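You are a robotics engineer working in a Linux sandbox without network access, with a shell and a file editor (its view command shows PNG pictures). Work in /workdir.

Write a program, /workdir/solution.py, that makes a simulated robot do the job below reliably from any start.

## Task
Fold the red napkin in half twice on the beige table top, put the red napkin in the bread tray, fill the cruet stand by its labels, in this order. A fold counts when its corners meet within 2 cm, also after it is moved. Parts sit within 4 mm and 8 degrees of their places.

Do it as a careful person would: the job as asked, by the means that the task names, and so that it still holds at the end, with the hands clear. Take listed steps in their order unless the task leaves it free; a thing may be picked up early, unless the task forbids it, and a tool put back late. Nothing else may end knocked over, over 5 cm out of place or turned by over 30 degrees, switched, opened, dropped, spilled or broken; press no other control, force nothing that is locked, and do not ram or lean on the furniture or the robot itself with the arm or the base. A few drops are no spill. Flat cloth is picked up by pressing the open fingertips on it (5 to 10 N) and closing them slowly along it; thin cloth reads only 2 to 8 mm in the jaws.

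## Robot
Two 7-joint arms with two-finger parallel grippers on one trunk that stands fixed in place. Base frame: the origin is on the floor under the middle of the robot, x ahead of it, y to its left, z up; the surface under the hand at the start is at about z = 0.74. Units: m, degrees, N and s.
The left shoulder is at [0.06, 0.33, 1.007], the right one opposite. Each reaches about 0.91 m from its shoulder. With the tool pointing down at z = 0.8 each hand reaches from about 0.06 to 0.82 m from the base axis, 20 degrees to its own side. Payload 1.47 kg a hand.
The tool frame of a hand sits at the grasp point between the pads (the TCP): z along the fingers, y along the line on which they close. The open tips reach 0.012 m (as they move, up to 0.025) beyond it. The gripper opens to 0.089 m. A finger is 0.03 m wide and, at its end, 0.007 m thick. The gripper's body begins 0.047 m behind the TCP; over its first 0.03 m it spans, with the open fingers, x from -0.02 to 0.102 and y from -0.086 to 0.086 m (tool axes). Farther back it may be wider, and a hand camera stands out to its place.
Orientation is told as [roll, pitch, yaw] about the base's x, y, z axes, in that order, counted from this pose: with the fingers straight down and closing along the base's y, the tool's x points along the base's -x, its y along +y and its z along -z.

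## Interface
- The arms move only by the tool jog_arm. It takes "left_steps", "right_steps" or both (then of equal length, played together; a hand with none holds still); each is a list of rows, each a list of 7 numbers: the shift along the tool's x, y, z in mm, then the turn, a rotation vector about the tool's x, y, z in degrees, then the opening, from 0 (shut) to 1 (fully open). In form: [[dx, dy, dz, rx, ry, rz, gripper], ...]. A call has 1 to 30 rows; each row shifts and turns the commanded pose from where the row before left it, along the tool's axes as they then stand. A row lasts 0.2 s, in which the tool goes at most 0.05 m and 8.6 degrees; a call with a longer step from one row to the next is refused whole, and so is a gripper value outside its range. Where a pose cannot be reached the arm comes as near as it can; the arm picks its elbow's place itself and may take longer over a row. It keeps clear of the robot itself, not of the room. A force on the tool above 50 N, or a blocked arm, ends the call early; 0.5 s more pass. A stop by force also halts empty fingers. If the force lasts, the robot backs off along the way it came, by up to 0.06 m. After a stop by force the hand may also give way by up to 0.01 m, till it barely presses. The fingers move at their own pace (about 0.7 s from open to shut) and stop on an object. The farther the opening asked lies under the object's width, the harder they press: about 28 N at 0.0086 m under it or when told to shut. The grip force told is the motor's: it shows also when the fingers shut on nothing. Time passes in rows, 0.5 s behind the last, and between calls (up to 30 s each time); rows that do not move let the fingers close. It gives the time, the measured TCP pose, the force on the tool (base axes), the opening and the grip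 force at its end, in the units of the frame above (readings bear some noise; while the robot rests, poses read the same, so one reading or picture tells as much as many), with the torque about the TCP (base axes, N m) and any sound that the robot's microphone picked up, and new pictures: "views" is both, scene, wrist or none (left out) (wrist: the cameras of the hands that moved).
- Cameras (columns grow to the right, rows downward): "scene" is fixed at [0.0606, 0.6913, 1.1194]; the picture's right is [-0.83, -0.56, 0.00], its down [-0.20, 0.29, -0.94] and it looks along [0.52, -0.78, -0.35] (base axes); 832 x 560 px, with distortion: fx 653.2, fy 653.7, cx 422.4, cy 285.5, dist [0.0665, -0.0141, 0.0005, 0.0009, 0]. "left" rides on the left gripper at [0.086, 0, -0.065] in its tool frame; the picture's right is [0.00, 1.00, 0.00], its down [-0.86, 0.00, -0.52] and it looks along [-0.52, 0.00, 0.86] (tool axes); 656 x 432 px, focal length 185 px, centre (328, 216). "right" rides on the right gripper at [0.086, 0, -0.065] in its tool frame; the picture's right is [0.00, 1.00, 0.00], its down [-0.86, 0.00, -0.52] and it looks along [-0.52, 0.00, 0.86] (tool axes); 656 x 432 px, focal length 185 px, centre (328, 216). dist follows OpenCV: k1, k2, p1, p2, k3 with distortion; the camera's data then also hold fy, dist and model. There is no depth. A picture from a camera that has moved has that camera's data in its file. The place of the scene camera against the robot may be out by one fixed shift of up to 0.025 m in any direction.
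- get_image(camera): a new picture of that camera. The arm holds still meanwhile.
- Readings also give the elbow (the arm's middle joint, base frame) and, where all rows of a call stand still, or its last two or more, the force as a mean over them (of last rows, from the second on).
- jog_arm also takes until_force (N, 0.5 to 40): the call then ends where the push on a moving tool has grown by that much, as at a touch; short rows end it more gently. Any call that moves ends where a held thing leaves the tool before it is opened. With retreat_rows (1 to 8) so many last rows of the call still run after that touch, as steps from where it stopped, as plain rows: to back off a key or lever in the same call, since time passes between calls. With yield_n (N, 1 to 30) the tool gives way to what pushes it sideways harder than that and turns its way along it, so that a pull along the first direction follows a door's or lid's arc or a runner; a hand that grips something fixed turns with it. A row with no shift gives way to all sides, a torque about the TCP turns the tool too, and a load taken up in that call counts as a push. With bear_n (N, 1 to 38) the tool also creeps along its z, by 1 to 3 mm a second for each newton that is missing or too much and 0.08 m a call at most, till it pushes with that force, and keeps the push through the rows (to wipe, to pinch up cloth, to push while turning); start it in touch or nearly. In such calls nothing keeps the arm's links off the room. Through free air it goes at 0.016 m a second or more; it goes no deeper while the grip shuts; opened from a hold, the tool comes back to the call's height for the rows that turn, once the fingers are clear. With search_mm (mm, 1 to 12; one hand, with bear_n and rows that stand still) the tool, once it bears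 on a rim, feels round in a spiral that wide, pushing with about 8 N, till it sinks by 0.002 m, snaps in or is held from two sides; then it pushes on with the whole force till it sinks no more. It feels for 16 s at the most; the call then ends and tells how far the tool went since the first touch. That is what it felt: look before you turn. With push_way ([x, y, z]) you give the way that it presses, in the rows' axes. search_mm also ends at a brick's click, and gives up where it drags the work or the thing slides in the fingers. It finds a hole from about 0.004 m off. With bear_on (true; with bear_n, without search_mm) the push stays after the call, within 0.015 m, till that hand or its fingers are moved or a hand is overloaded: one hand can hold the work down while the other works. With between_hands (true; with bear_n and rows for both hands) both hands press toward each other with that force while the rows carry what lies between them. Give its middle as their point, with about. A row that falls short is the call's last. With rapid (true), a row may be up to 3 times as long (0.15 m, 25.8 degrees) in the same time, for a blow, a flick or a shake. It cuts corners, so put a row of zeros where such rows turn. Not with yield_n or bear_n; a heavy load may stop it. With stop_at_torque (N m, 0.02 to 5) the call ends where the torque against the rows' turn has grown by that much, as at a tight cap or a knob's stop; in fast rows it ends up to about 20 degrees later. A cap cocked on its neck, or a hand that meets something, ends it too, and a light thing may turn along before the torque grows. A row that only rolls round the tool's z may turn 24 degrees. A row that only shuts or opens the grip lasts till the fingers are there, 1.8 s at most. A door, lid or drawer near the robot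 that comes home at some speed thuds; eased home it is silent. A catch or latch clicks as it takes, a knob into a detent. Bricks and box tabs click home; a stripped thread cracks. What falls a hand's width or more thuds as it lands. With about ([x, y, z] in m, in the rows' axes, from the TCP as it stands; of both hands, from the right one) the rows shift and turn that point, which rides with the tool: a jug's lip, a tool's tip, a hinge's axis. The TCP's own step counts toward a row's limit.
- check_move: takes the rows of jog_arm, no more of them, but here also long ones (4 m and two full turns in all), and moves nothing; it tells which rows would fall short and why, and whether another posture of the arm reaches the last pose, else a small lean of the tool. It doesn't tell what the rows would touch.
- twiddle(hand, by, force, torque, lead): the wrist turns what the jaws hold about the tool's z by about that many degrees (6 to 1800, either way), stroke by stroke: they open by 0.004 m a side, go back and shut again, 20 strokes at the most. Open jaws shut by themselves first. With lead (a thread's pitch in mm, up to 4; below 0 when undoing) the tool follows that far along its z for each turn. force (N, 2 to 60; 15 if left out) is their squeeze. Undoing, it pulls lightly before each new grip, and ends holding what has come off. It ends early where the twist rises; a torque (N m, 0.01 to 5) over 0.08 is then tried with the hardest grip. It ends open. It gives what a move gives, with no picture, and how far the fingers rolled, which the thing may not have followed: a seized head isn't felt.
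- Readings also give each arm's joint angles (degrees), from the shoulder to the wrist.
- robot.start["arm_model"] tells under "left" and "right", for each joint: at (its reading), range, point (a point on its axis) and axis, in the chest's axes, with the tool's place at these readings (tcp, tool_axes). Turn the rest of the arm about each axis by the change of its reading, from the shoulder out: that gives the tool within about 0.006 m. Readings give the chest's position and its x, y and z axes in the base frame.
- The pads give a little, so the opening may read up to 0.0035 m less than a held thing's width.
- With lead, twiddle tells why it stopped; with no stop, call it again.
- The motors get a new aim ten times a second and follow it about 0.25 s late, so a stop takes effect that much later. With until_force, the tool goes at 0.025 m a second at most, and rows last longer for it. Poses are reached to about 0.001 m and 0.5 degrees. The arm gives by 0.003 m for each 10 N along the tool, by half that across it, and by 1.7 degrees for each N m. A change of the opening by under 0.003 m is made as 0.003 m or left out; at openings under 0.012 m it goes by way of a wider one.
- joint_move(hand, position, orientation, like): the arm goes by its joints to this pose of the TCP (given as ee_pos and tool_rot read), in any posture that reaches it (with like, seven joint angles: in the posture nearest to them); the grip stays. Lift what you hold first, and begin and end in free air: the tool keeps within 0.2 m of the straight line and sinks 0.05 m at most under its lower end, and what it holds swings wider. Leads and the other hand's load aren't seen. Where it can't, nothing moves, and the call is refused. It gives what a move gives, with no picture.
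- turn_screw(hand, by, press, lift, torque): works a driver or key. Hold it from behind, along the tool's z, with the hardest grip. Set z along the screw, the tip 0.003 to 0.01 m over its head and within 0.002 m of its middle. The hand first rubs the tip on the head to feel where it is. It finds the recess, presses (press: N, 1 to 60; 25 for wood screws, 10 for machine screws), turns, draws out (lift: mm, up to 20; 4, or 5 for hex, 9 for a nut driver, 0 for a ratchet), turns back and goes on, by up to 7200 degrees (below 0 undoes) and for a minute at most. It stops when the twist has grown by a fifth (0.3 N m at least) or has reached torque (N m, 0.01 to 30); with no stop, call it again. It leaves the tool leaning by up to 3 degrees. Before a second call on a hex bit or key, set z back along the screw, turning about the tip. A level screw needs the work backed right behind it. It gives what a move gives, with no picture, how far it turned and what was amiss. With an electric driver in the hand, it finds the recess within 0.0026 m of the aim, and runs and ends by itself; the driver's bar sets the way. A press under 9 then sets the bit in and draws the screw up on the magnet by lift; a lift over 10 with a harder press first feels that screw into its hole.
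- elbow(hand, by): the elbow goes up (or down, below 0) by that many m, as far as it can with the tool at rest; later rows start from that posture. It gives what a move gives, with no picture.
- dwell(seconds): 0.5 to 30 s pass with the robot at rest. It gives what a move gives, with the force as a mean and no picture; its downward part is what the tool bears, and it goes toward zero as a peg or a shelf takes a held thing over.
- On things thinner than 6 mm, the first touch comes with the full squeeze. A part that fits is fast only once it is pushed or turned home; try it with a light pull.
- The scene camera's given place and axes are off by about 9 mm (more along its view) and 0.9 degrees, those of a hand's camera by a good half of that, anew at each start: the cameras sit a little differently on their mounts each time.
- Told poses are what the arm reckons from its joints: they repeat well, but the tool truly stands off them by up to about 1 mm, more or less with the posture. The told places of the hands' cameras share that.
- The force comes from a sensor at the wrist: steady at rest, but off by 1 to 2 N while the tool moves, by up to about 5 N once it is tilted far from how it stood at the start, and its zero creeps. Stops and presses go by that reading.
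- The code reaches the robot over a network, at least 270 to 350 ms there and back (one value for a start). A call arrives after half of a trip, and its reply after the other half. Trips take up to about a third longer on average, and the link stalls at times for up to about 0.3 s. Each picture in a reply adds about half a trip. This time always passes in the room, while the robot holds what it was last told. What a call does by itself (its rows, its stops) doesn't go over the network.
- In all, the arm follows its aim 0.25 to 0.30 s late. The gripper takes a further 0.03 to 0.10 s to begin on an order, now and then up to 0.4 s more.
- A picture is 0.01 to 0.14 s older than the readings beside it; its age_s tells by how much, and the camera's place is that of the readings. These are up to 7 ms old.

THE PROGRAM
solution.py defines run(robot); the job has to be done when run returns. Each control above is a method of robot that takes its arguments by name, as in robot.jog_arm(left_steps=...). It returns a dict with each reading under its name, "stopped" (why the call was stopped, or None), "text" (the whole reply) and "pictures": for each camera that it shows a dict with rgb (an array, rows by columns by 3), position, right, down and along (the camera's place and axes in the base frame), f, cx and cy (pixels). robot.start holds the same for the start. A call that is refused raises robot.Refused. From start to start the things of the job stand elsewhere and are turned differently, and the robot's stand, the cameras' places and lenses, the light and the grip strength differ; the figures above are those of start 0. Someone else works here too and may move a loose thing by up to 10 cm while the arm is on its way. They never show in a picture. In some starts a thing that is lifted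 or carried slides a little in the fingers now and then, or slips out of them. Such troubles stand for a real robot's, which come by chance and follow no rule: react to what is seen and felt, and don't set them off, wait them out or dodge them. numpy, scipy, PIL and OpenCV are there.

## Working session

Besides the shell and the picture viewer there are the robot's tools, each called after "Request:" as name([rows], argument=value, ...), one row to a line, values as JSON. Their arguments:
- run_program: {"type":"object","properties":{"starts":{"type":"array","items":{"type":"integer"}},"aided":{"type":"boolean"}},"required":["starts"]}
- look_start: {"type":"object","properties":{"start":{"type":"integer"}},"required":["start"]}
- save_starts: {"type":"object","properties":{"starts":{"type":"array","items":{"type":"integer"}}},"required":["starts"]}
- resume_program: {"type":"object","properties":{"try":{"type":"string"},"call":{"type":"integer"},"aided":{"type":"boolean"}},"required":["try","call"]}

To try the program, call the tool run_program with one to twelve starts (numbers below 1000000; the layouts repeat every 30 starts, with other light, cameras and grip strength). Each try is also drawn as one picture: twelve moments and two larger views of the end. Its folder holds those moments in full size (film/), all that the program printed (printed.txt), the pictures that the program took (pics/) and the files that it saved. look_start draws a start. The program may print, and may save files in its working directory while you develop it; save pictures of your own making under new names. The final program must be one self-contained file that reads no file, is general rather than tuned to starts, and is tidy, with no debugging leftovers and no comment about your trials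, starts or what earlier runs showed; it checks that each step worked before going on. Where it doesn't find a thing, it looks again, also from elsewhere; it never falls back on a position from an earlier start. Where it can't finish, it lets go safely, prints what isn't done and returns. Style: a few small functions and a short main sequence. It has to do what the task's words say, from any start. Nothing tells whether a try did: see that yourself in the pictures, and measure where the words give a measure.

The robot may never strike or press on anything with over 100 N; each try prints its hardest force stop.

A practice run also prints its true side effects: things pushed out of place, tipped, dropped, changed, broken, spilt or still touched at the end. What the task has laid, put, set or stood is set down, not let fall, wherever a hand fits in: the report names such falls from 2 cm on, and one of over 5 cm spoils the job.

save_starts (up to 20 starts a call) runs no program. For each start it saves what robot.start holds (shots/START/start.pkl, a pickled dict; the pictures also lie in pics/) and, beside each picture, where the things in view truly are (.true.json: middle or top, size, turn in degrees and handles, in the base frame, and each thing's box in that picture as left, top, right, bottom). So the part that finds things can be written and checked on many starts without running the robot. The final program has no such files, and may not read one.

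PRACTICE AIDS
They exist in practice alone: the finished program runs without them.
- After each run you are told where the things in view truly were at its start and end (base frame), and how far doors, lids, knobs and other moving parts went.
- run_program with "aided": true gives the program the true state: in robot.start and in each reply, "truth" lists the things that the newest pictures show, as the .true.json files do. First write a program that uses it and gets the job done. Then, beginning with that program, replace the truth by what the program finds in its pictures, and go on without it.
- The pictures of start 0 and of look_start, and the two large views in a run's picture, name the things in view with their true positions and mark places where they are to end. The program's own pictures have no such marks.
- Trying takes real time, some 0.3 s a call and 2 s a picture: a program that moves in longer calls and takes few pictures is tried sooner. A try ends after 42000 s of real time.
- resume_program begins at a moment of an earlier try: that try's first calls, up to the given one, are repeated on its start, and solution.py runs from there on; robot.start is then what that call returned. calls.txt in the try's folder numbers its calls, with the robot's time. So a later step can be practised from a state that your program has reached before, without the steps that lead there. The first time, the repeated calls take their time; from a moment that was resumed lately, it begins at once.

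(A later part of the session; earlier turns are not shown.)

```bash
cd /workdir; cat src/c_find.py src/d_napkin.py
```

```text
# ---------------------------------------------------------------- finding rigid things

SHORT, TALL = 0.062, 0.095
CRUETS = {"salt": SHORT, "pepper": SHORT, "oil": TALL, "vinegar": TALL, "herbs": SHORT}
BODY_COLOURS = {"salt": (-0.14, -0.01, -0.03), "pepper": (-0.85, 0, -0.02), "oil": (-0.5, 0.13, 0.54),
                "vinegar": (-0.75, 0.17, 0.04), "herbs": (-0.68, -0.33, 0.24)}
LABEL_COLOURS = {"salt": (0.01, -0.05, -0.12), "pepper": (-0.4, -0.05, -0.14), "oil": (-0.38, 0.1, 0.78),
                 "vinegar": (-0.33, 0.09, -0.07), "herbs": (-0.18, -0.22, 0.02)}
RING_PITCH, RING_FLOOR, RING_TOP = 0.05, 0.005, 0.025


def edge_score(views, outline):
    """How well outlines follow edges in the views, from 0 to 1; outline(view) gives their points and tangents."""
    total, seen, most = 0, 0, 0
    for view in views:
        points, tangents = outline(view)
        u, v = np.moveaxis(unit(view.project(points + 0.002 * tangents) - view.project(points)), -1, 0)
        uu, uv, vv = np.moveaxis(view.sample(view.slopes, points), -1, 0)
        along = uu * u * u + 2 * uv * u * v + vv * v * v
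        rise = np.maximum(np.sqrt(np.abs(uu + vv - along)) - np.sqrt(np.abs(along)), 0)
        weight = view.sees(points)
        total, seen, most = total + (weight * rise / (rise + 0.08)).sum(-1), seen + weight.sum(-1), points.shape[-2]
    return total / np.maximum(seen, 0.8 * most * min(len(views), 2))


def refine(score, guess, steps):
    """Climb from a guess to the nearest top of score; returns the place and its score."""
    offsets = grid(*[(0, -1, 1, -2, 2)] * len(guess)) * steps
    for scale in (0.5, 0.25, 0.1):
        values = score(guess + scale * offsets)
        guess = guess + scale * offsets[values.argmax()]
    return guess, values.max()


def search(score, middle, reach, steps):
    """The best place within reach of middle, and its score."""
    places = middle + grid(*[np.arange(-r, r + s / 2, s) for r, s in zip(reach, steps)])
    values = np.concatenate([score(places[i:i + 3000]) for i in range(0, len(places), 3000)])
    return max((refine(score, place, steps) for place in places[np.argsort(-values)[:4]]), key=lambda hit: hit[1])


def placed(places, points, directions=False):
    """Points (or directions) of a thing's own frame, for the thing standing at each (x, y, turn)."""
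    turned_points = points @ turned(np.outer(places[:, 2], UP)).mT
    return turned_points if directions else turned_points + np.c_[places[:, :2], np.full(len(places), TABLE_Z)][:, None]


def segments(ends, count):
    """Points and tangents along straight lines."""
    ends = np.array(ends, float)
    points = np.linspace(ends[:, 0], ends[:, 1], count, axis=1)
    return points.reshape(-1, 3), unit(ends[:, 1] - ends[:, 0]).repeat(count, 0)


def circle(centre, radius, count):
    out = np.c_[heading(np.arange(count) * 360 / count), np.zeros(count)]
    return centre + radius * out, np.cross(UP, out)


def find_shape(views, parts, middle, reach, steps):
    """Where a thing with these outline parts stands, as (x, y, turn), and how well it fits there."""
    points, tangents = (np.concatenate(column) for column in zip(*parts))

    def score(places):
        outline = placed(places, points), placed(places, tangents, directions=True)
        return edge_score(views, lambda view: outline)

    return search(score, middle, reach, vec(steps))


def find_table(view):
    """The table's middle, from its near and left edges and the light top within them, and how well it fits there."""
    points, tangents = segments([[(-0.378, 0.34, 0), (-0.378, -0.03, 0)], [(0.1, 0.359, 0), (-0.37, 0.359, 0)]], 25)
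    within = np.concatenate([points + depth * np.cross(UP, tangents) for depth in (0.008, 0.02)])
    dark = np.clip(-2 * view.balance(vec(0.66, 0.05)).colours[..., 0] - 0.4, 0, 1) * view.clear

    def score(places):
        middles = at_height(places, TABLE_Z)[:, None]
        return edge_score([view], lambda _: (middles + points, tangents)) - 2 * view.sample(dark, middles + within).mean(1)

    return search(score, vec(0.63, 0.02), (0.14, 0.14), vec(0.003, 0.003))


def find_tray(views, middle, reach):
    sides = [[turned(turn * UP) @ (0.115, y, 0.035) for y in (-0.09, 0.09)] for turn in range(0, 360, 90)]
    return find_shape(views, [segments(sides, 8)], middle, reach, (0.005, 0.005, 3))


def tray_box(tray):
    return box(vec(tray[:2], TABLE_Z), (0.1, 0.1, 0.018), (0, 0, tray[2]), 0.018)


def slots(stand, x=0.0, z=RING_FLOOR):
    """The five places along the stand, from left to right."""
    return placed(stand[None], np.array([(x, RING_PITCH * (2 - i), z) for i in range(5)]))[0]


def find_stand(views, middle, reach):
    """The stand's middle ring and its turn, from the rims of the rings and the frames of the labels."""
    parts = []
    for y in RING_PITCH * np.arange(-2, 3):
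        parts.append(circle(vec(0, y, RING_TOP), 0.0185, 8))
        parts.append(segments([[(x, y - 0.014, 0.004), (x, y + 0.014, 0.004)] for x in (-0.0265, -0.0405)], 2))
        parts.append(segments([[(-0.03, y + s, 0.004), (-0.037, y + s, 0.004)] for s in (-0.022, 0.022)], 2))
    return find_shape(views, parts, middle, reach, (0.003, 0.003, 1.5))


def read_labels(views, stand):
    """Which ring belongs to each cruet, from the colours of the labels."""
    points = slots(stand, -0.0335, 0.004)[:, None] + np.outer(np.linspace(-0.017, 0.017, 9), vec(heading(stand[2] + 90), 0))
    seen = np.concatenate([view.sees(points) for view in views], 1)
    colours = np.concatenate([view.sample(view.colours, points) for view in views], 1)
    misfit = [(likeness(colours, colour) * seen).sum(1) / np.maximum(seen.sum(1), 1) for colour in LABEL_COLOURS.values()]
    return dict(zip(LABEL_COLOURS, linear_sum_assignment(misfit, maximize=True)[1]))


def likeness(colours, colour):
    return np.exp(-0.5 * norm((colours - colour) / (vec(0.33, 0.07, 0.09) + vec(0, 0.2, 0.2) * np.abs(colour))) ** 2)


def cap_outline(feet, height, wider=0.0):
    """Points and tangents round the caps of cruets that stand with their feet at these points."""
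    points, tangents = circle((height - 0.0045) * UP, (0.0135 if height == SHORT else 0.0085) + wider, 12)
    return feet[:, None] + points, tangents


def cap_contrast(view, feet, height, margin):
    """How much cooler in colour than its surroundings the place of each cap is, from -1 to 1."""
    inner, outer = (view.sample(view.warmth, cap_outline(feet, height, wider)[0]) for wider in (-margin, margin))
    return np.tanh((outer - inner) / 0.12).mean(1)


def cap_fit(view, feet, height):
    """How well a cap seen from close by fits at each place."""
    rim, beside = (edge_score([view], lambda _: cap_outline(feet, height, wider)) for wider in (0, 0.003))
    return cap_contrast(view, feet, height, 0.0015) + rim - 0.5 * beside


def cruet_signs(views, feet, name):
    """How well the cap, the sides and the colour of a cruet show at each place; near views count most."""
    values, weights, height = [], [], CRUETS[name]
    for view in views:
        towards = unit(view.position - feet - 0.04 * UP) * (1, 1, 0)
        levels, across = np.outer(vec(0.28, 0.43, 0.58) * height, UP), 0.0155 * np.cross(UP, unit(towards))
        front = (feet + 0.014 * unit(towards))[:, None] + levels
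        sides = np.concatenate([(feet + side * across)[:, None] + levels for side in (-1, 1)], 1)
        values.append([cap_contrast(view, feet, height, 0.003), edge_score([view], lambda _: (sides, UP)),
                       likeness(view.sample(view.colours, front), BODY_COLOURS[name]).mean(1)])
        slant = view.sees(front).all(1) * np.clip(4 * norm(towards) - 0.5, 0, 1)
        weights.append(np.minimum(0.33 / norm(view.position - feet), 1) ** 2
                       * [view.sees(cap_outline(feet, height, 0.003)[0]).all(1), slant, slant])
    return (np.array(values) * weights).sum(0) / np.maximum(np.sum(weights, 0), 1)


def find_cruets(views, table, stand, rings, tray):
    """The feet of the cruets that stand upright on the table or, partly hidden, in the stand."""
    feet = at_height(table + grid(np.arange(-0.37, 0.22, 0.004), np.arange(-0.35, 0.355, 0.004)), TABLE_Z)
    free = (norm(feet[:, None] - slots(stand)).min(1) > 0.032) & (distance_to(feet + 0.018 * UP, [tray_box(tray)]) > 0.004)
    feet = np.concatenate([feet[free], slots(stand)])
    scores, found = {}, {}
    for name in CRUETS:
        cap, sides, colour = cruet_signs(views, feet, name)
        scores[name] = (1.3 * cap + 0.55 * sides + 0.4 * colour) * np.minimum(colour + 0.6, 1)
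        scores[name][rings[name] - 5] += 0.21
    while scores:
        name = max(scores, key=lambda name: scores[name].max())
        score = scores.pop(name)
        log('  cruet', name, feet[score.argmax()], round(score.max(), 2))
        if score.max() > 0.75:
            found[name] = feet[score.argmax()]
            scores = {other: score * (norm(feet - found[name]) > 0.028) for other, score in scores.items()}
    return found


# ---------------------------------------------------------------- seeing the napkin

SIDE = 0.32


def spread_place(table):
    """Where the napkin is spread: on the table's near left quarter, and nearer its edge if the table is far off."""
    return table + (np.interp(table[0], (0.66, 0.71), (-0.175, -0.198)), 0.17)


def redness(view):
    return view.tones @ np.float32([1, -2, 1])


def cloth_box(views, table):
    """A list with the box round the napkin, if it is in sight."""
    if not (napkin := Napkin(views, table + (-0.15, 0.05))):
        return []
    centre, size, turn = cv2.minAreaRect(np.float32(napkin.outline))
    return [box(vec(centre, TABLE_Z), vec(size, 0.12) / 2, turn * UP)]


class Napkin:
    """The napkin's outline where all views agree on it, anticlockwise with a point every 2 mm; false if not in sight."""

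    def __init__(self, views, middle, z=TABLE_Z + 0.002):
        cells = grid(*[np.arange(-0.3, 0.3, 0.001)] * 2) + middle
        points = np.c_[cells, np.full(len(cells), z)]
        seen = np.array([view.sees(points) for view in views])
        red = np.array([view.sample(redness(view), points) for view in views]) > 0.25
        mask = ((red | ~seen).all(0) & seen.any(0)).reshape(600, 600).astype(np.uint8)
        mask = cv2.morphologyEx(mask, cv2.MORPH_OPEN, np.ones((3, 3)))
        contours = cv2.findContours(mask, cv2.RETR_EXTERNAL, cv2.CHAIN_APPROX_NONE)[0]
        contour = max(contours, key=cv2.contourArea, default=np.zeros((1, 1, 2), np.int32))
        self.area = cv2.contourArea(contour) * 1e-6 / SIDE ** 2
        line = gaussian_filter1d(cells[0] + 0.001 * contour[:, 0, ::-1], 1.5, axis=0, mode="wrap")
        run = np.r_[0, np.cumsum(norm(np.diff(line, axis=0)))]
        self.outline = np.stack([np.interp(np.arange(0, run[-1], 0.002), run, part) for part in line.T], 1)

    def __bool__(self):
        return self.area > 0.08

    def at(self, index):
        return self.outline[index % len(self.outline)]

    def angles(self, span):
        """The inner angle at every point of the outline, measured over span points each way."""
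        ahead, back = (np.roll(self.outline, shift, 0) - self.outline for shift in (-span, span))
        return (bearing(back) - bearing(ahead)) % 360

    def tips(self):
        angles = self.angles(12)
        return np.flatnonzero((angles == minimum_filter1d(angles, 31, mode="wrap")) & (angles < 135))

    def straight_run(self, tip, way):
        """For how many points the outline runs nearly straight on from a tip."""
        points = self.at(tip + way * np.arange(166)) - self.at(tip)
        bulge = np.tril(np.abs(left_of(unit(points)) @ points.T)).max(1)
        return int(np.argmax(np.r_[bulge > 0.004 + 0.03 * norm(points), True])) - 1

    def corner(self, way, among=True):
        """The outermost corner in a direction, where the two edges that lead to it cross."""
        index = np.where(among, self.outline @ way, -np.inf).argmax()
        lines = [(self.at(index + side * np.arange(4, 11)).mean(0), self.at(index + side * np.arange(11, 18)).mean(0))
                 for side in (-1, 1)]
        normals = np.array([left_of(unit(b - a)) for a, b in lines])
        crossing = np.linalg.lstsq(normals, [n @ a for n, (a, b) in zip(normals, lines)])[0]
        return crossing if norm(crossing - self.at(index)) < 0.008 else self.at(index)

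    def square_corner(self, way, among=True):
        """The apex of the right angle that fits best round the outermost tip in a direction, and its distance from the cloth."""
        near = self.at(np.where(among, self.outline @ way, -np.inf).argmax() + np.arange(-22, 23))
        axes = heading(bearing(way) + np.arange(-12, 13, 2)[:, None] + (-45, 45))
        depths = near @ axes.mT
        best = (depths.max(1, keepdims=True) - depths).min(2).mean(1).argmin()
        apex = depths[best].max(0) @ axes[best]
        return apex, norm(near - apex).min()

    def diagonals(self):
        """The directions of the four corners, anticlockwise from the near right one."""
        return heading(wrap(cv2.minAreaRect(np.float32(1000 * self.outline))[2], 0, 90) + vec(-135, -45, 45, 135))

    def corners(self):
        return np.array([self.corner(way) for way in self.diagonals()])

    def square(self):
        """Where the four corners belong, and how much of each is crumpled or tucked away."""
        return map(np.array, zip(*map(self.square_corner, self.diagonals())))

    def crossings(self, point, way):
        """Where a line through the napkin crosses its outline."""
        off, along = np.abs((self.outline - point) @ left_of(way)), (self.outline - self.outline.mean(0)) @ way
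        ends = self.outline[[np.where(side * along > 0, off, 1).argmin() for side in (-1, 1)]]
        return point + np.outer((ends - point) @ way, way)

    def flaws(self):
        """How much the right, far, left and near edges lack at their corners, in length, and in their neighbours' length."""
        apexes, missing = self.square()
        lengths = side_lengths(apexes)
        return (np.maximum(missing, np.roll(missing, -1)) + np.maximum(0.316 - lengths, 0)
                + np.maximum(0.311 - np.minimum(np.roll(lengths, 1), np.roll(lengths, -1)), 0))


def side_lengths(corners):
    return norm(np.roll(corners, -1, 0) - corners)


def overhang(view, point, way):
    """By how much the cloth on the table reaches beyond a point in this direction, within 2 cm."""
    offsets = grid(np.linspace(-0.015, 0.015, 7), np.linspace(-0.02, 0.02, 81))
    red = view.sample(redness(view), at_height(point + offsets @ [left_of(way), way], TABLE_Z + 0.002)) > 0.25
    return np.median(np.where(red, offsets[:, 1], -0.02).reshape(7, -1).max(1))


def top_edge(view, corner, along, inward, z=TABLE_Z + 0.003):
    """How far inside a corner the top layer's edge runs, going by the innermost sharp line in the cloth."""
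    insets, run = np.arange(-0.006, 0.058, 0.0004), np.arange(0, 0.03, 0.0006)
    offsets = insets[:, None] + np.linspace(-0.2, 0.2, 11)[:, None, None] * run
    points = corner + (0.016 + run[:, None]) * along + offsets[..., None] * inward
    shade = view.sample(np.log(view.rgb[..., 0] + 20), at_height(points, z)).mean(-1)
    sharp = np.abs(gaussian_filter1d(shade, 1.6) - gaussian_filter1d(shade, 3.2)).max(0)
    return max(insets[(sharp == maximum_filter1d(sharp, 11)) & (sharp > 0.01) & (insets < 0.053)], default=0)


def open_corner(view, napkin, ways, z):
    """The corners that show where the folded napkin's open sides, facing these ways, meet; the top layer's comes last."""
    tips = napkin.outline[(napkin.outline @ (ways + 0.2 * ways[::-1]).T).argmax(0)]
    outer = (tips @ ways.T).max(0) @ ways
    top = outer - sum(top_edge(view, outer, -along, -out, z) * out for out, along in (ways, ways[::-1]))
    return np.vstack([tips, top])


def lookouts(rig, middle):
    return {hand: arm.in_reach(vec(middle + (0, 0.1 * arm.sign), 1.03, 90 * arm.sign, 0, 0)) for hand, arm in rig.arms.items()}


def gather(rig, middle):
    """Bring both hands, from wherever they are, over the napkin's place."""
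    rig.travel_both(lookouts(rig, middle))


def look_at_napkin(rig, middle):
    """See the napkin from above with both hands; arms that are held up or whose elbows have wandered are set square again."""
    stopped = rig.move({hand: dict(to=pose, opening=OPEN) for hand, pose in lookouts(rig, middle).items()})
    if stopped or max(abs(rig.joints(hand)[2]) for hand in HANDS) > 35:
        log('  ELBOW', stopped, *(rig.joints(hand).round() for hand in HANDS))
        rig.move({hand: dict(z=max(rig.pose(hand)[2], 0.95), opening=OPEN) for hand in HANDS})
        gather(rig, middle)
    return Napkin([rig.look(hand) for hand in HANDS], middle)
```

```bash
cd /workdir; sed -n 1,340p src/f_cloth.py
```

```text
# ---------------------------------------------------------------- handling cloth
# A hold is (offset, spin, lean): a hand's place, spin and lean along the line that the hands share.

PINCH_WIDTH, PINCH_Z, BLUNT = 0.04, 0.767, 0.008
STILL, LEFT_SHOULDER, CHANCE = vec(0, 0), vec(0.06, 0.33), np.random.default_rng(0)


def hold_poses(rig, holds, place, z, line, roll=0):
    """The hands' poses for these holds; with roll, the fingers lean towards the right of the line."""
    along, across = heading(line), heading(line - 90)
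    return {hand: rig.arms[hand].in_reach(vec(place + offset * along, z, line + spin, lean * along + roll * across))
            for hand, (offset, spin, lean) in holds.items()}


def widened(holds, by):
    return {hand: (offset + by / 2 * np.sign(offset), spin, lean) for hand, (offset, spin, lean) in holds.items()}


def hand_spin(arm, at, axis, turn, goal):
    """A spin along this axis that leaves the wrist room to turn on by turn on its way to goal."""
    outward = bearing(np.array([at, goal]) - arm.shoulder[:2])
    spins = wrap(axis + vec(0, 180), outward[0])
    strain = np.maximum(np.abs(spins - outward[0]), np.abs(spins + turn - outward[1]))
    return spins[(np.maximum(strain, 160) - arm.sign * np.sin(np.radians(spins + turn))).argmin()]


def room_to_pinch(scene, pose, stroke=STILL):
    """Whether both fingertips would rest on the table there, not too near the robot and clear of all else."""
    on_table = abs(tool_axes(pose)[2, 1]) < 0.08 and pose[0] > scene.table[0] - 0.36 and pose[1] < scene.table[1] + 0.345
    places = pose[:3] + np.array([vec(STILL, -0.005), vec(stroke, -0.005)])
    if not on_table or pose[0] < 0.24 or norm(places[:, :2] - LEFT_SHOULDER).min() < 0.243:
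        return False
    return room_for(*hand_balls(places, tool_axes(pose), PINCH_WIDTH), scene.obstacles()).min() > 0.003


def arms_apart(rig, poses):
    """Whether the hands have room side by side, and their forearms too with the elbows a little out."""
    (left, radii), (right, _) = (arm.balls(arm.inverse(poses[hand][None], 0)[0], PINCH_WIDTH) for hand, arm in rig.arms.items())
    radii = np.minimum(radii, 0.047)
    return (norm(left[0, :, None] - right[0]) - radii[:, None] - radii).min() > 0.02


def can_pinch(rig, scene, poses):
    return all(room_to_pinch(scene, pose) for pose in poses.values()) and arms_apart(rig, poses)


def touch_down(rig, poses, opening):
    """Bring the fingertips from above to just over the table; rises again if something is in the way."""
    stopped = rig.move({hand: [dict(to=pose + (0, 0, 0.08, 0, 0, 0), opening=opening), dict(to=pose, rows=3)]
                        for hand, pose in poses.items()}, step=0.048)
    if stopped:
        rig.move({hand: dict(by=(0, 0, 0.06)) for hand in poses})
    return not stopped


def pinch(rig, poses, outward=STILL, force=7, layers=None):
    """Pinch up the cloth at each hand's pose and lift it a little; lets go again unless all hands hold some.

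    At an edge that faces outward the inner finger stands still, so that the rest of the cloth stays put.
    Where several layers have to be caught, layers gives the hand and the least and most that its jaws then read.
    """
    if not touch_down(rig, poses, PINCH_WIDTH):
        return False
    for _ in range(3):
        if (gap := max(map(rig.width, poses))) > 0.015:
            rig.opening.update(dict.fromkeys(poses, gap))
            shut = dict(opening=0, by=vec(outward * (0.003 - gap / 2), 0), rows=gap / (0.004 if outward.any() else 0.007))
            rig.move({hand: [dict(rows=5), shut] for hand in poses}, bear_n=force)
    rig.move({hand: dict(by=(0, 0, 0.02)) for hand in poses})
    peek(rig, 'pinched', *(layers[:1] if layers else []))
    if holds_cloth(rig, poses) and (layers is None or layers[1] < rig.width(layers[0]) < layers[2]):
        return True
    rig.move({hand: dict(z=pose[2] + 0.004) for hand, pose in poses.items()})
    let_go(rig, poses, outward, PINCH_WIDTH + 0.005)
    return False


def holds_cloth(rig, hands):
    return all(0.0006 < rig.width(hand) < 0.02 for hand in hands)


def let_go(rig, hands, way=None, opening=PINCH_WIDTH):
    """Open the fingers and rise. Given a way, one finger holds the cloth down and the other strokes it flat that way."""
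    if way is None:
        rig.move({hand: dict(opening=opening, rows=3) for hand in hands})
    else:
        stroke = dict(opening=opening, by=vec(way * (opening / 2 - 0.002), -1.3 * opening ** 2), rows=opening / 0.006)
        rig.move({hand: [dict(rows=5), stroke] for hand in hands}, bear_n=7)
    rig.move({hand: dict(by=(0, 0, 0.07), rows=3) for hand in hands})


def close_astride(rig, poses, way, gaps, rise, still, force):
    """Bear down and close the fingers through these gaps, with the outer one, towards way, lower by rise.

    The outer finger (still = 1) or the inner one (-1) stays at the place of its hand's pose.
    """
    slopes = np.minimum(rise / (gaps + 0.007), 0.2)
    shifts = np.c_[np.outer(FINGERTIP * slopes - still * gaps / 2, way), (gaps / 2 + 0.007) * slopes - 1.3 * gaps ** 2,
                   0 * gaps, -np.outer(np.degrees(slopes), way)]
    if touch_down(rig, {hand: pose + shifts[0] + (0, 0, 0.004, 0, 0, 0) for hand, pose in poses.items()}, gaps[0]):
        rig.move({hand: [dict(rows=6), *(dict(by=step[:3], lean=pose[4:] + shift[4:], opening=gap) for step, shift, gap
                                         in zip(np.diff(shifts, axis=0), shifts[1:], gaps[1:])), dict(rows=2)]
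                  for hand, pose in poses.items()}, bear_n=force)
    log('  ASTRIDE', *[(h, round(1000 * (rig.pose(h)[2] - p[2] - shifts[-1, 2]), 1), rig.reading[h + '_wrist_force'], rig.width(h)) for h, p in poses.items()])


def sweep_up(rig, poses, outward, depth, rise, least):
    """Grip all layers at an edge: the inner finger stands this deep inside it and the outer one sweeps in over the table.

    Lets go again unless the jaws of all hands then read at least least.
    """
    start = vec(0.7 * depth * outward, 0, 0, 0, 0)
    poses = {hand: rig.arms[hand].in_reach(pose + start) - start for hand, pose in poses.items()}
    close_astride(rig, poses, outward, np.linspace(depth + 0.005, 0, 14), rise, -1, 10)
    rig.move({hand: dict(opening=0) for hand in poses})
    peek(rig, 'swept', *poses)
    if all(least < rig.width(hand) < 0.02 for hand in poses):
        return True
    let_go(rig, poses, outward, depth)
    return False


def draw_taut(rig, holds, line, longest):
    """Part the hands until the hanging cloth is taut between them; returns the holds for that width."""
    def span():
        return norm(rig.pose("left")[:2] - rig.pose("right")[:2])

    rig.move({"right": dict(by=vec((span() - longest) * heading(line), 0))}, until_force=2.5, step=0.002)
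    log('  taut', round(2 * holds["left"][0], 4), round(span(), 4), round(longest, 4))
    return widened(holds, span() - 0.003 - 2 * holds["left"][0])


def carry(rig, holds, stops, roll=0):
    """Take the held cloth through (place, height, line, rows) stops."""
    poses = [(hold_poses(rig, holds, place, z, line, roll), rows) for place, z, line, rows in stops]
    return rig.move({hand: [dict(to=pose[hand], rows=rows) for pose, rows in poses] for hand in holds}, step=0.048)


def hoist(rig, holds, lines, place, z):
    """Lift the held cloth clear and bring it to hang over a place, turning it from one line to the other."""
    here = np.mean([rig.pose(hand)[:2] for hand in holds], 0)
    return carry(rig, holds, [(here + share * (place - here), z - 0.1 * (1 - share) * (z > 1), np.interp(share, (0, 1), lines), 3)
                              for share in (0.1, 0.6, 1, 1)])


def lay(rig, holds, lines, end, side, length):
    """Lift cloth that will hang by this length and lay it down as far as end.

    The hands move to the right of their line, or with side -1 to its left. If they are held up, the left goes on alone.
    """
    way, touch, line = side * heading(lines[1] - 90), TABLE_Z + 0.002 + length, lines[1]
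    start, low = end - (length - 0.01) * way, PINCH_Z + 0.002
    landing = [(start + 0.02 * way, touch - 0.012, line, 3), (end - 0.015 * way, low + 0.016, line, length / 0.026), (end, low, line, 2)]
    if (hoist(rig, holds, lines, start - 0.03 * way, touch + 0.03) or carry(rig, holds, landing)) and rig.pose("left")[2] > 0.82:
        log('HELD UP')
        rig.move({"right": [dict(opening=PINCH_WIDTH, rows=3), dict(by=(0, -0.12, 0.03))]}, step=0.02)
        middle = (start + end) / 2 + (0, 0.06)
        rig.move({"left": [dict(to=middle, z=1.1), dict(to=rig.arms["left"].in_reach(vec(middle, low + 0.01, rig.pose("left")[3], 0, 0)))]})
    peek(rig, 'laid')


# ---------------------------------------------------------------- spreading the napkin

def hem_spots(napkin, first, last, way, depth=0.021):
    """Choices of (place, outward) for pinching near both ends of a straight stretch of outline, and the way inward."""
    along = unit(napkin.at(last) - napkin.at(first))
    inward = depth * way * left_of(along)
    return [[(napkin.at(end + side * way * slide) + inward, -side * along) for slide in (7, 14, 21, 28)]
            for end, side in ((first, 1), (last, -1))], inward


def lifting_pairs(napkin, free_side, turn):
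    """Pairs of places that may be neighbouring corners, as (merit, choices, inward or None).

    What hung lowest, towards free_side, is the surest; with turn, the right edge comes first.
    """
    angles, free = napkin.angles(12), free_side * (napkin.outline - napkin.outline.mean(0))[:, 0]
    for pair in map(list, itertools.combinations(napkin.tips(), 2)):
        tips = napkin.outline[pair]
        outward = [unit(napkin.at(tip) - (napkin.at(tip - 12) + napkin.at(tip + 12)) / 2) for tip in pair]
        merit = (np.interp(norm(tips[0] - tips[1]), (0, SIDE, 0.34, 0.5), (0, 0.48, 0.48, 0)) + 2 * free[pair].max()
                 - 0.0015 * np.maximum(angles[pair] - 90, 0).sum())
        yield (merit - (napkin.area > 0.7),
               [[(tip - depth * out, out) for depth in (0.019, 0.03, 0.045)] for tip, out in zip(tips, outward)], None)
    for tip, way in itertools.product(napkin.tips(), (-1, 1) if free_side else ()):
        count = napkin.straight_run(tip, way)
        pair = [tip, min((tip + way * np.arange(max(count - 20, 0), count + 1)) % len(angles), key=lambda i: angles[i])]
        length, blunt = norm(napkin.at(pair[0]) - napkin.at(pair[1])), np.minimum(np.abs(angles[pair] - 90), 60)
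        if length > 0.17:
            yield (0.3 + 1.5 * length + np.sort(free[pair]) @ (0.3, 2) - blunt @ (0.002, 0.001), *hem_spots(napkin, *pair, way))
    if napkin.area > 0.85:
        ends, flaws = norm(napkin.corners()[:, None] - napkin.outline).argmin(1), napkin.flaws()
        for side, liking in enumerate((0.03 if turn else -0.007, 0.008 * free_side, -0.1, -0.008 * free_side)):
            yield 2 + liking - flaws[side], *hem_spots(napkin, *ends[[side, side - 3]], 1)


def plan_pinches(rig, scene, choices):
    """Poses for both hands at the first free choices, the line between them, and the holds along it."""
    spots = [next(((at, out) for at, out in end if room_to_pinch(scene, vec(at, PINCH_Z, bearing(out), 0, 0))), None)
             for end in choices]
    if None in spots:
        return None
    spots.sort(key=lambda spot: -spot[0] @ (0.2, 1))
    across = spots[0][0] - spots[1][0]
    line, poses, holds = wrap(bearing(across), 90), {}, {}
    for (hand, arm), (at, out) in zip(rig.arms.items(), spots):
        turn, offset = wrap(90 * arm.sign - bearing(out), 90 - line), arm.sign * (norm(across) / 2 + 0.003)
        spin = hand_spin(arm, at, bearing(out), turn, scene.spread + (-0.15, offset))
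        poses[hand], holds[hand] = arm.in_reach(vec(at, PINCH_Z, spin, 0, 0)), (offset, spin + turn - 90, 0)
    if can_pinch(rig, scene, poses) and arms_apart(rig, hold_poses(rig, holds, scene.spread, 1, 90)):
        return poses, line, holds
    return None


def lay_out(rig, scene, holds, line, free_side):
    """Lay the napkin, held by a hem, flat with its free edge far from the robot (1) or near it (-1)."""
    lay(rig, holds, (line, 90), scene.spread - (0.124 * free_side, 0), -free_side, SIDE - 0.02)
    let_go(rig, holds, vec(-free_side, 0))
    return free_side


def shake_out(rig, scene, poses, line, holds, inward, face):
    """Lift the napkin by two places and lay it out, with face -1 the other side up; returns the side of its free edge."""
    log('pair', inward is not None, False, poses['left'].round(2), poses['right'].round(2))
    if not pinch(rig, poses, STILL if inward is None else -unit(inward)):
        return None
    if inward is not None:
        return lay_out(rig, scene, holds, line, face * np.sign(heading(line - 90) @ inward))
    middle = scene.spread
    carry(rig, widened(holds, 0.04), [(middle + (0, 0.04), 1.0, 90, 1)])
    rig.move({"right": dict(to=vec(middle[0], rig.pose("left")[1] - 0.37))}, until_force=2.5)
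    span = min(rig.pose("left")[1] - rig.pose("right")[1] - 0.01, 0.3)
    lay(rig, widened(holds, span - 2 * holds["left"][0]), (90, 90), middle - (0.11, 0), -1, 0.25)
    let_go(rig, holds)
    return 1


def draw_out(rig, scene, pose, length=0.24):
    """Lift the napkin with the left hand alone, to hang by about this length, and lay it in the open."""
    rig.rest("right")
    if pinch(rig, {"left": pose}):
        lay(rig, {"left": (0, pose[3] - 90, 0)}, (90, 90), scene.spread + (-0.07, 0.03), -1, length)
        let_go(rig, ["left"])
    gather(rig, scene.spread)
    return 1


def fetch(rig, scene, napkin):
    """Draw out a napkin that two hands cannot get at."""
    log('pair F F')
    spots = napkin.outline[::5] + 0.025 * left_of(unit(np.roll(napkin.outline, -3, 0) - np.roll(napkin.outline, 3, 0)))[::5]
    for spot, spin in itertools.product(sorted(spots, key=lambda spot: norm(spot - scene.spread + (0.1, -0.1))), (0, 45, -45, 90)):
        if room_to_pinch(scene, vec(spot, PINCH_Z, spin, 0, 0)):
            if room_to_pinch(scene, pose := rig.arms["left"].in_reach(vec(spot, PINCH_Z, spin, 0, 0))):
                return draw_out(rig, scene, pose)
    raise Failed("the napkin cannot be reached")


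def take_out(rig, scene, towards=STILL):
    """Lift the napkin out of the tray by its top layer, as far towards a corner as there is room, so that it falls open."""
    rig.rest("right")
    rig.travel("left", vec(scene.tray[:2] + (0, 0.03), 0.95, scene.tray[2], 0, 0))
    rig.move({"left": dict(opening=OPEN)})
    spots = scene.tray[:2] + grid(*[np.linspace(-0.045, 0.045, 7)] * 2) @ heading(scene.tray[2] + vec(0, 90))
    view = rig.look("left")
    red = view.sample(redness(view), at_height(spots[:, None] + 0.02 * heading(vec(0, 90, 180, 270)), TABLE_Z + 0.01)) > 0.25
    if red.any():
        spot = spots[(red.sum(1) + spots @ towards - 0.3 * norm(spots - scene.tray[:2])).argmax()]
        draw_out(rig, scene, rig.arms["left"].in_reach(vec(spot, PINCH_Z + 0.012, scene.tray[2], 0, 0)), 0.33)
    gather(rig, scene.spread)


def recover(rig, scene):
    """See the napkin on the table; if it is not there, look in the tray and take it out."""
    for _ in range(4):
        napkin = look_at_napkin(rig, scene.spread)
        if napkin and (distance_to(at_height(napkin.outline, TABLE_Z), [tray_box(scene.tray)]) > 0).mean() > 0.3:
            return napkin
        take_out(rig, scene)
    raise Failed("the napkin is not to be seen on the table")


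def smooth(rig, scene, napkin):
    """Stroke crumpled corners flat, outwards; tells whether there were any."""
    (square, lacking), stroked = napkin.square(), False
    for corner, missing in zip(square, lacking):
        out = unit(corner - square.mean(0))
        hand, start = HANDS[int(out[1] < 0)], corner - max(0.06, 2 * missing + 0.02) * out
        arm = rig.arms[hand]
        pose = arm.in_reach(vec(start, PINCH_Z, wrap(bearing(out) + 90, bearing(start - arm.shoulder[:2]), 180), 0, 0))
        if BLUNT < missing < 0.04 and room_to_pinch(scene, pose, 0.055 * out):
            log('SMOOTH', hand, round(missing, 3), pose.round(2))
            if touch_down(rig, {hand: pose}, 0.004):
                let_go(rig, [hand], out, 0.075)
            rig.move({hand: dict(to=lookouts(rig, scene.spread)[hand], opening=OPEN)})
            stroked = True
    return stroked


def sound_hem(rig, scene, napkin, picky):
    """The ends of a hem that is fit for the first fold, or None; if picky, all four corners have to be whole."""
    limit = 0.012 * slack(rig)
    if napkin.area < 0.9 or (picky and list(napkin.square())[1].max() > limit):
        return None
    for side in (3, 1, 0):
        ends = napkin.corners()[[side, side - 3]]
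        if napkin.flaws()[side] < limit and can_pinch(rig, scene, hem_holds(rig, ends)[0]):
            return ends
    return None


def spread(rig, scene, facing, setbacks):
    """Work the napkin open until it lies flat; returns the ends of a hem to fold it by.

    If it is folded, facing is the way that its top layer's free edge faces. After a setback in the first fold
    it has to lie better, and after every second one it is laid out anew in any case.
    """
    free_side, best, flawed, misses, fresh = 0, 0, 0, 0, setbacks % 2 or not setbacks
    while rig.reading["time"] < 1.3 * PATIENCE:
        released = np.array([rig.pose(hand)[:2] for hand in HANDS])
        napkin, picky = recover(rig, scene), setbacks and flawed < 4
        ends = sound_hem(rig, scene, napkin, picky)
        if ends is None and napkin.area > 0.85 and (setbacks or flawed) and smooth(rig, scene, napkin):
            napkin = recover(rig, scene)
            ends = sound_hem(rig, scene, napkin, picky)
        if ends is not None and fresh:
            return ends
        stuck, best = napkin.area < min(best + 0.03, 0.8), max(best, napkin.area)
        flawed += napkin.area > 0.85

        def liking(pair):
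            again = all(norm(released - choices[0][0]).min() < 0.045 for choices in pair[1])
            return pair[0] + 0.08 * stuck * CHANCE.normal() - 0.3 * (again and napkin.area < 0.8)

        pairs = sorted(lifting_pairs(napkin, free_side, flawed % 3 == 0), key=liking, reverse=True)
        if facing is not None:
            ends = [(napkin.outline @ (facing + side * left_of(facing))).argmax() for side in (-1, 1)]
            pairs, facing = [(0, *hem_spots(napkin, *ends, 1, 0.04))] + pairs, None
```

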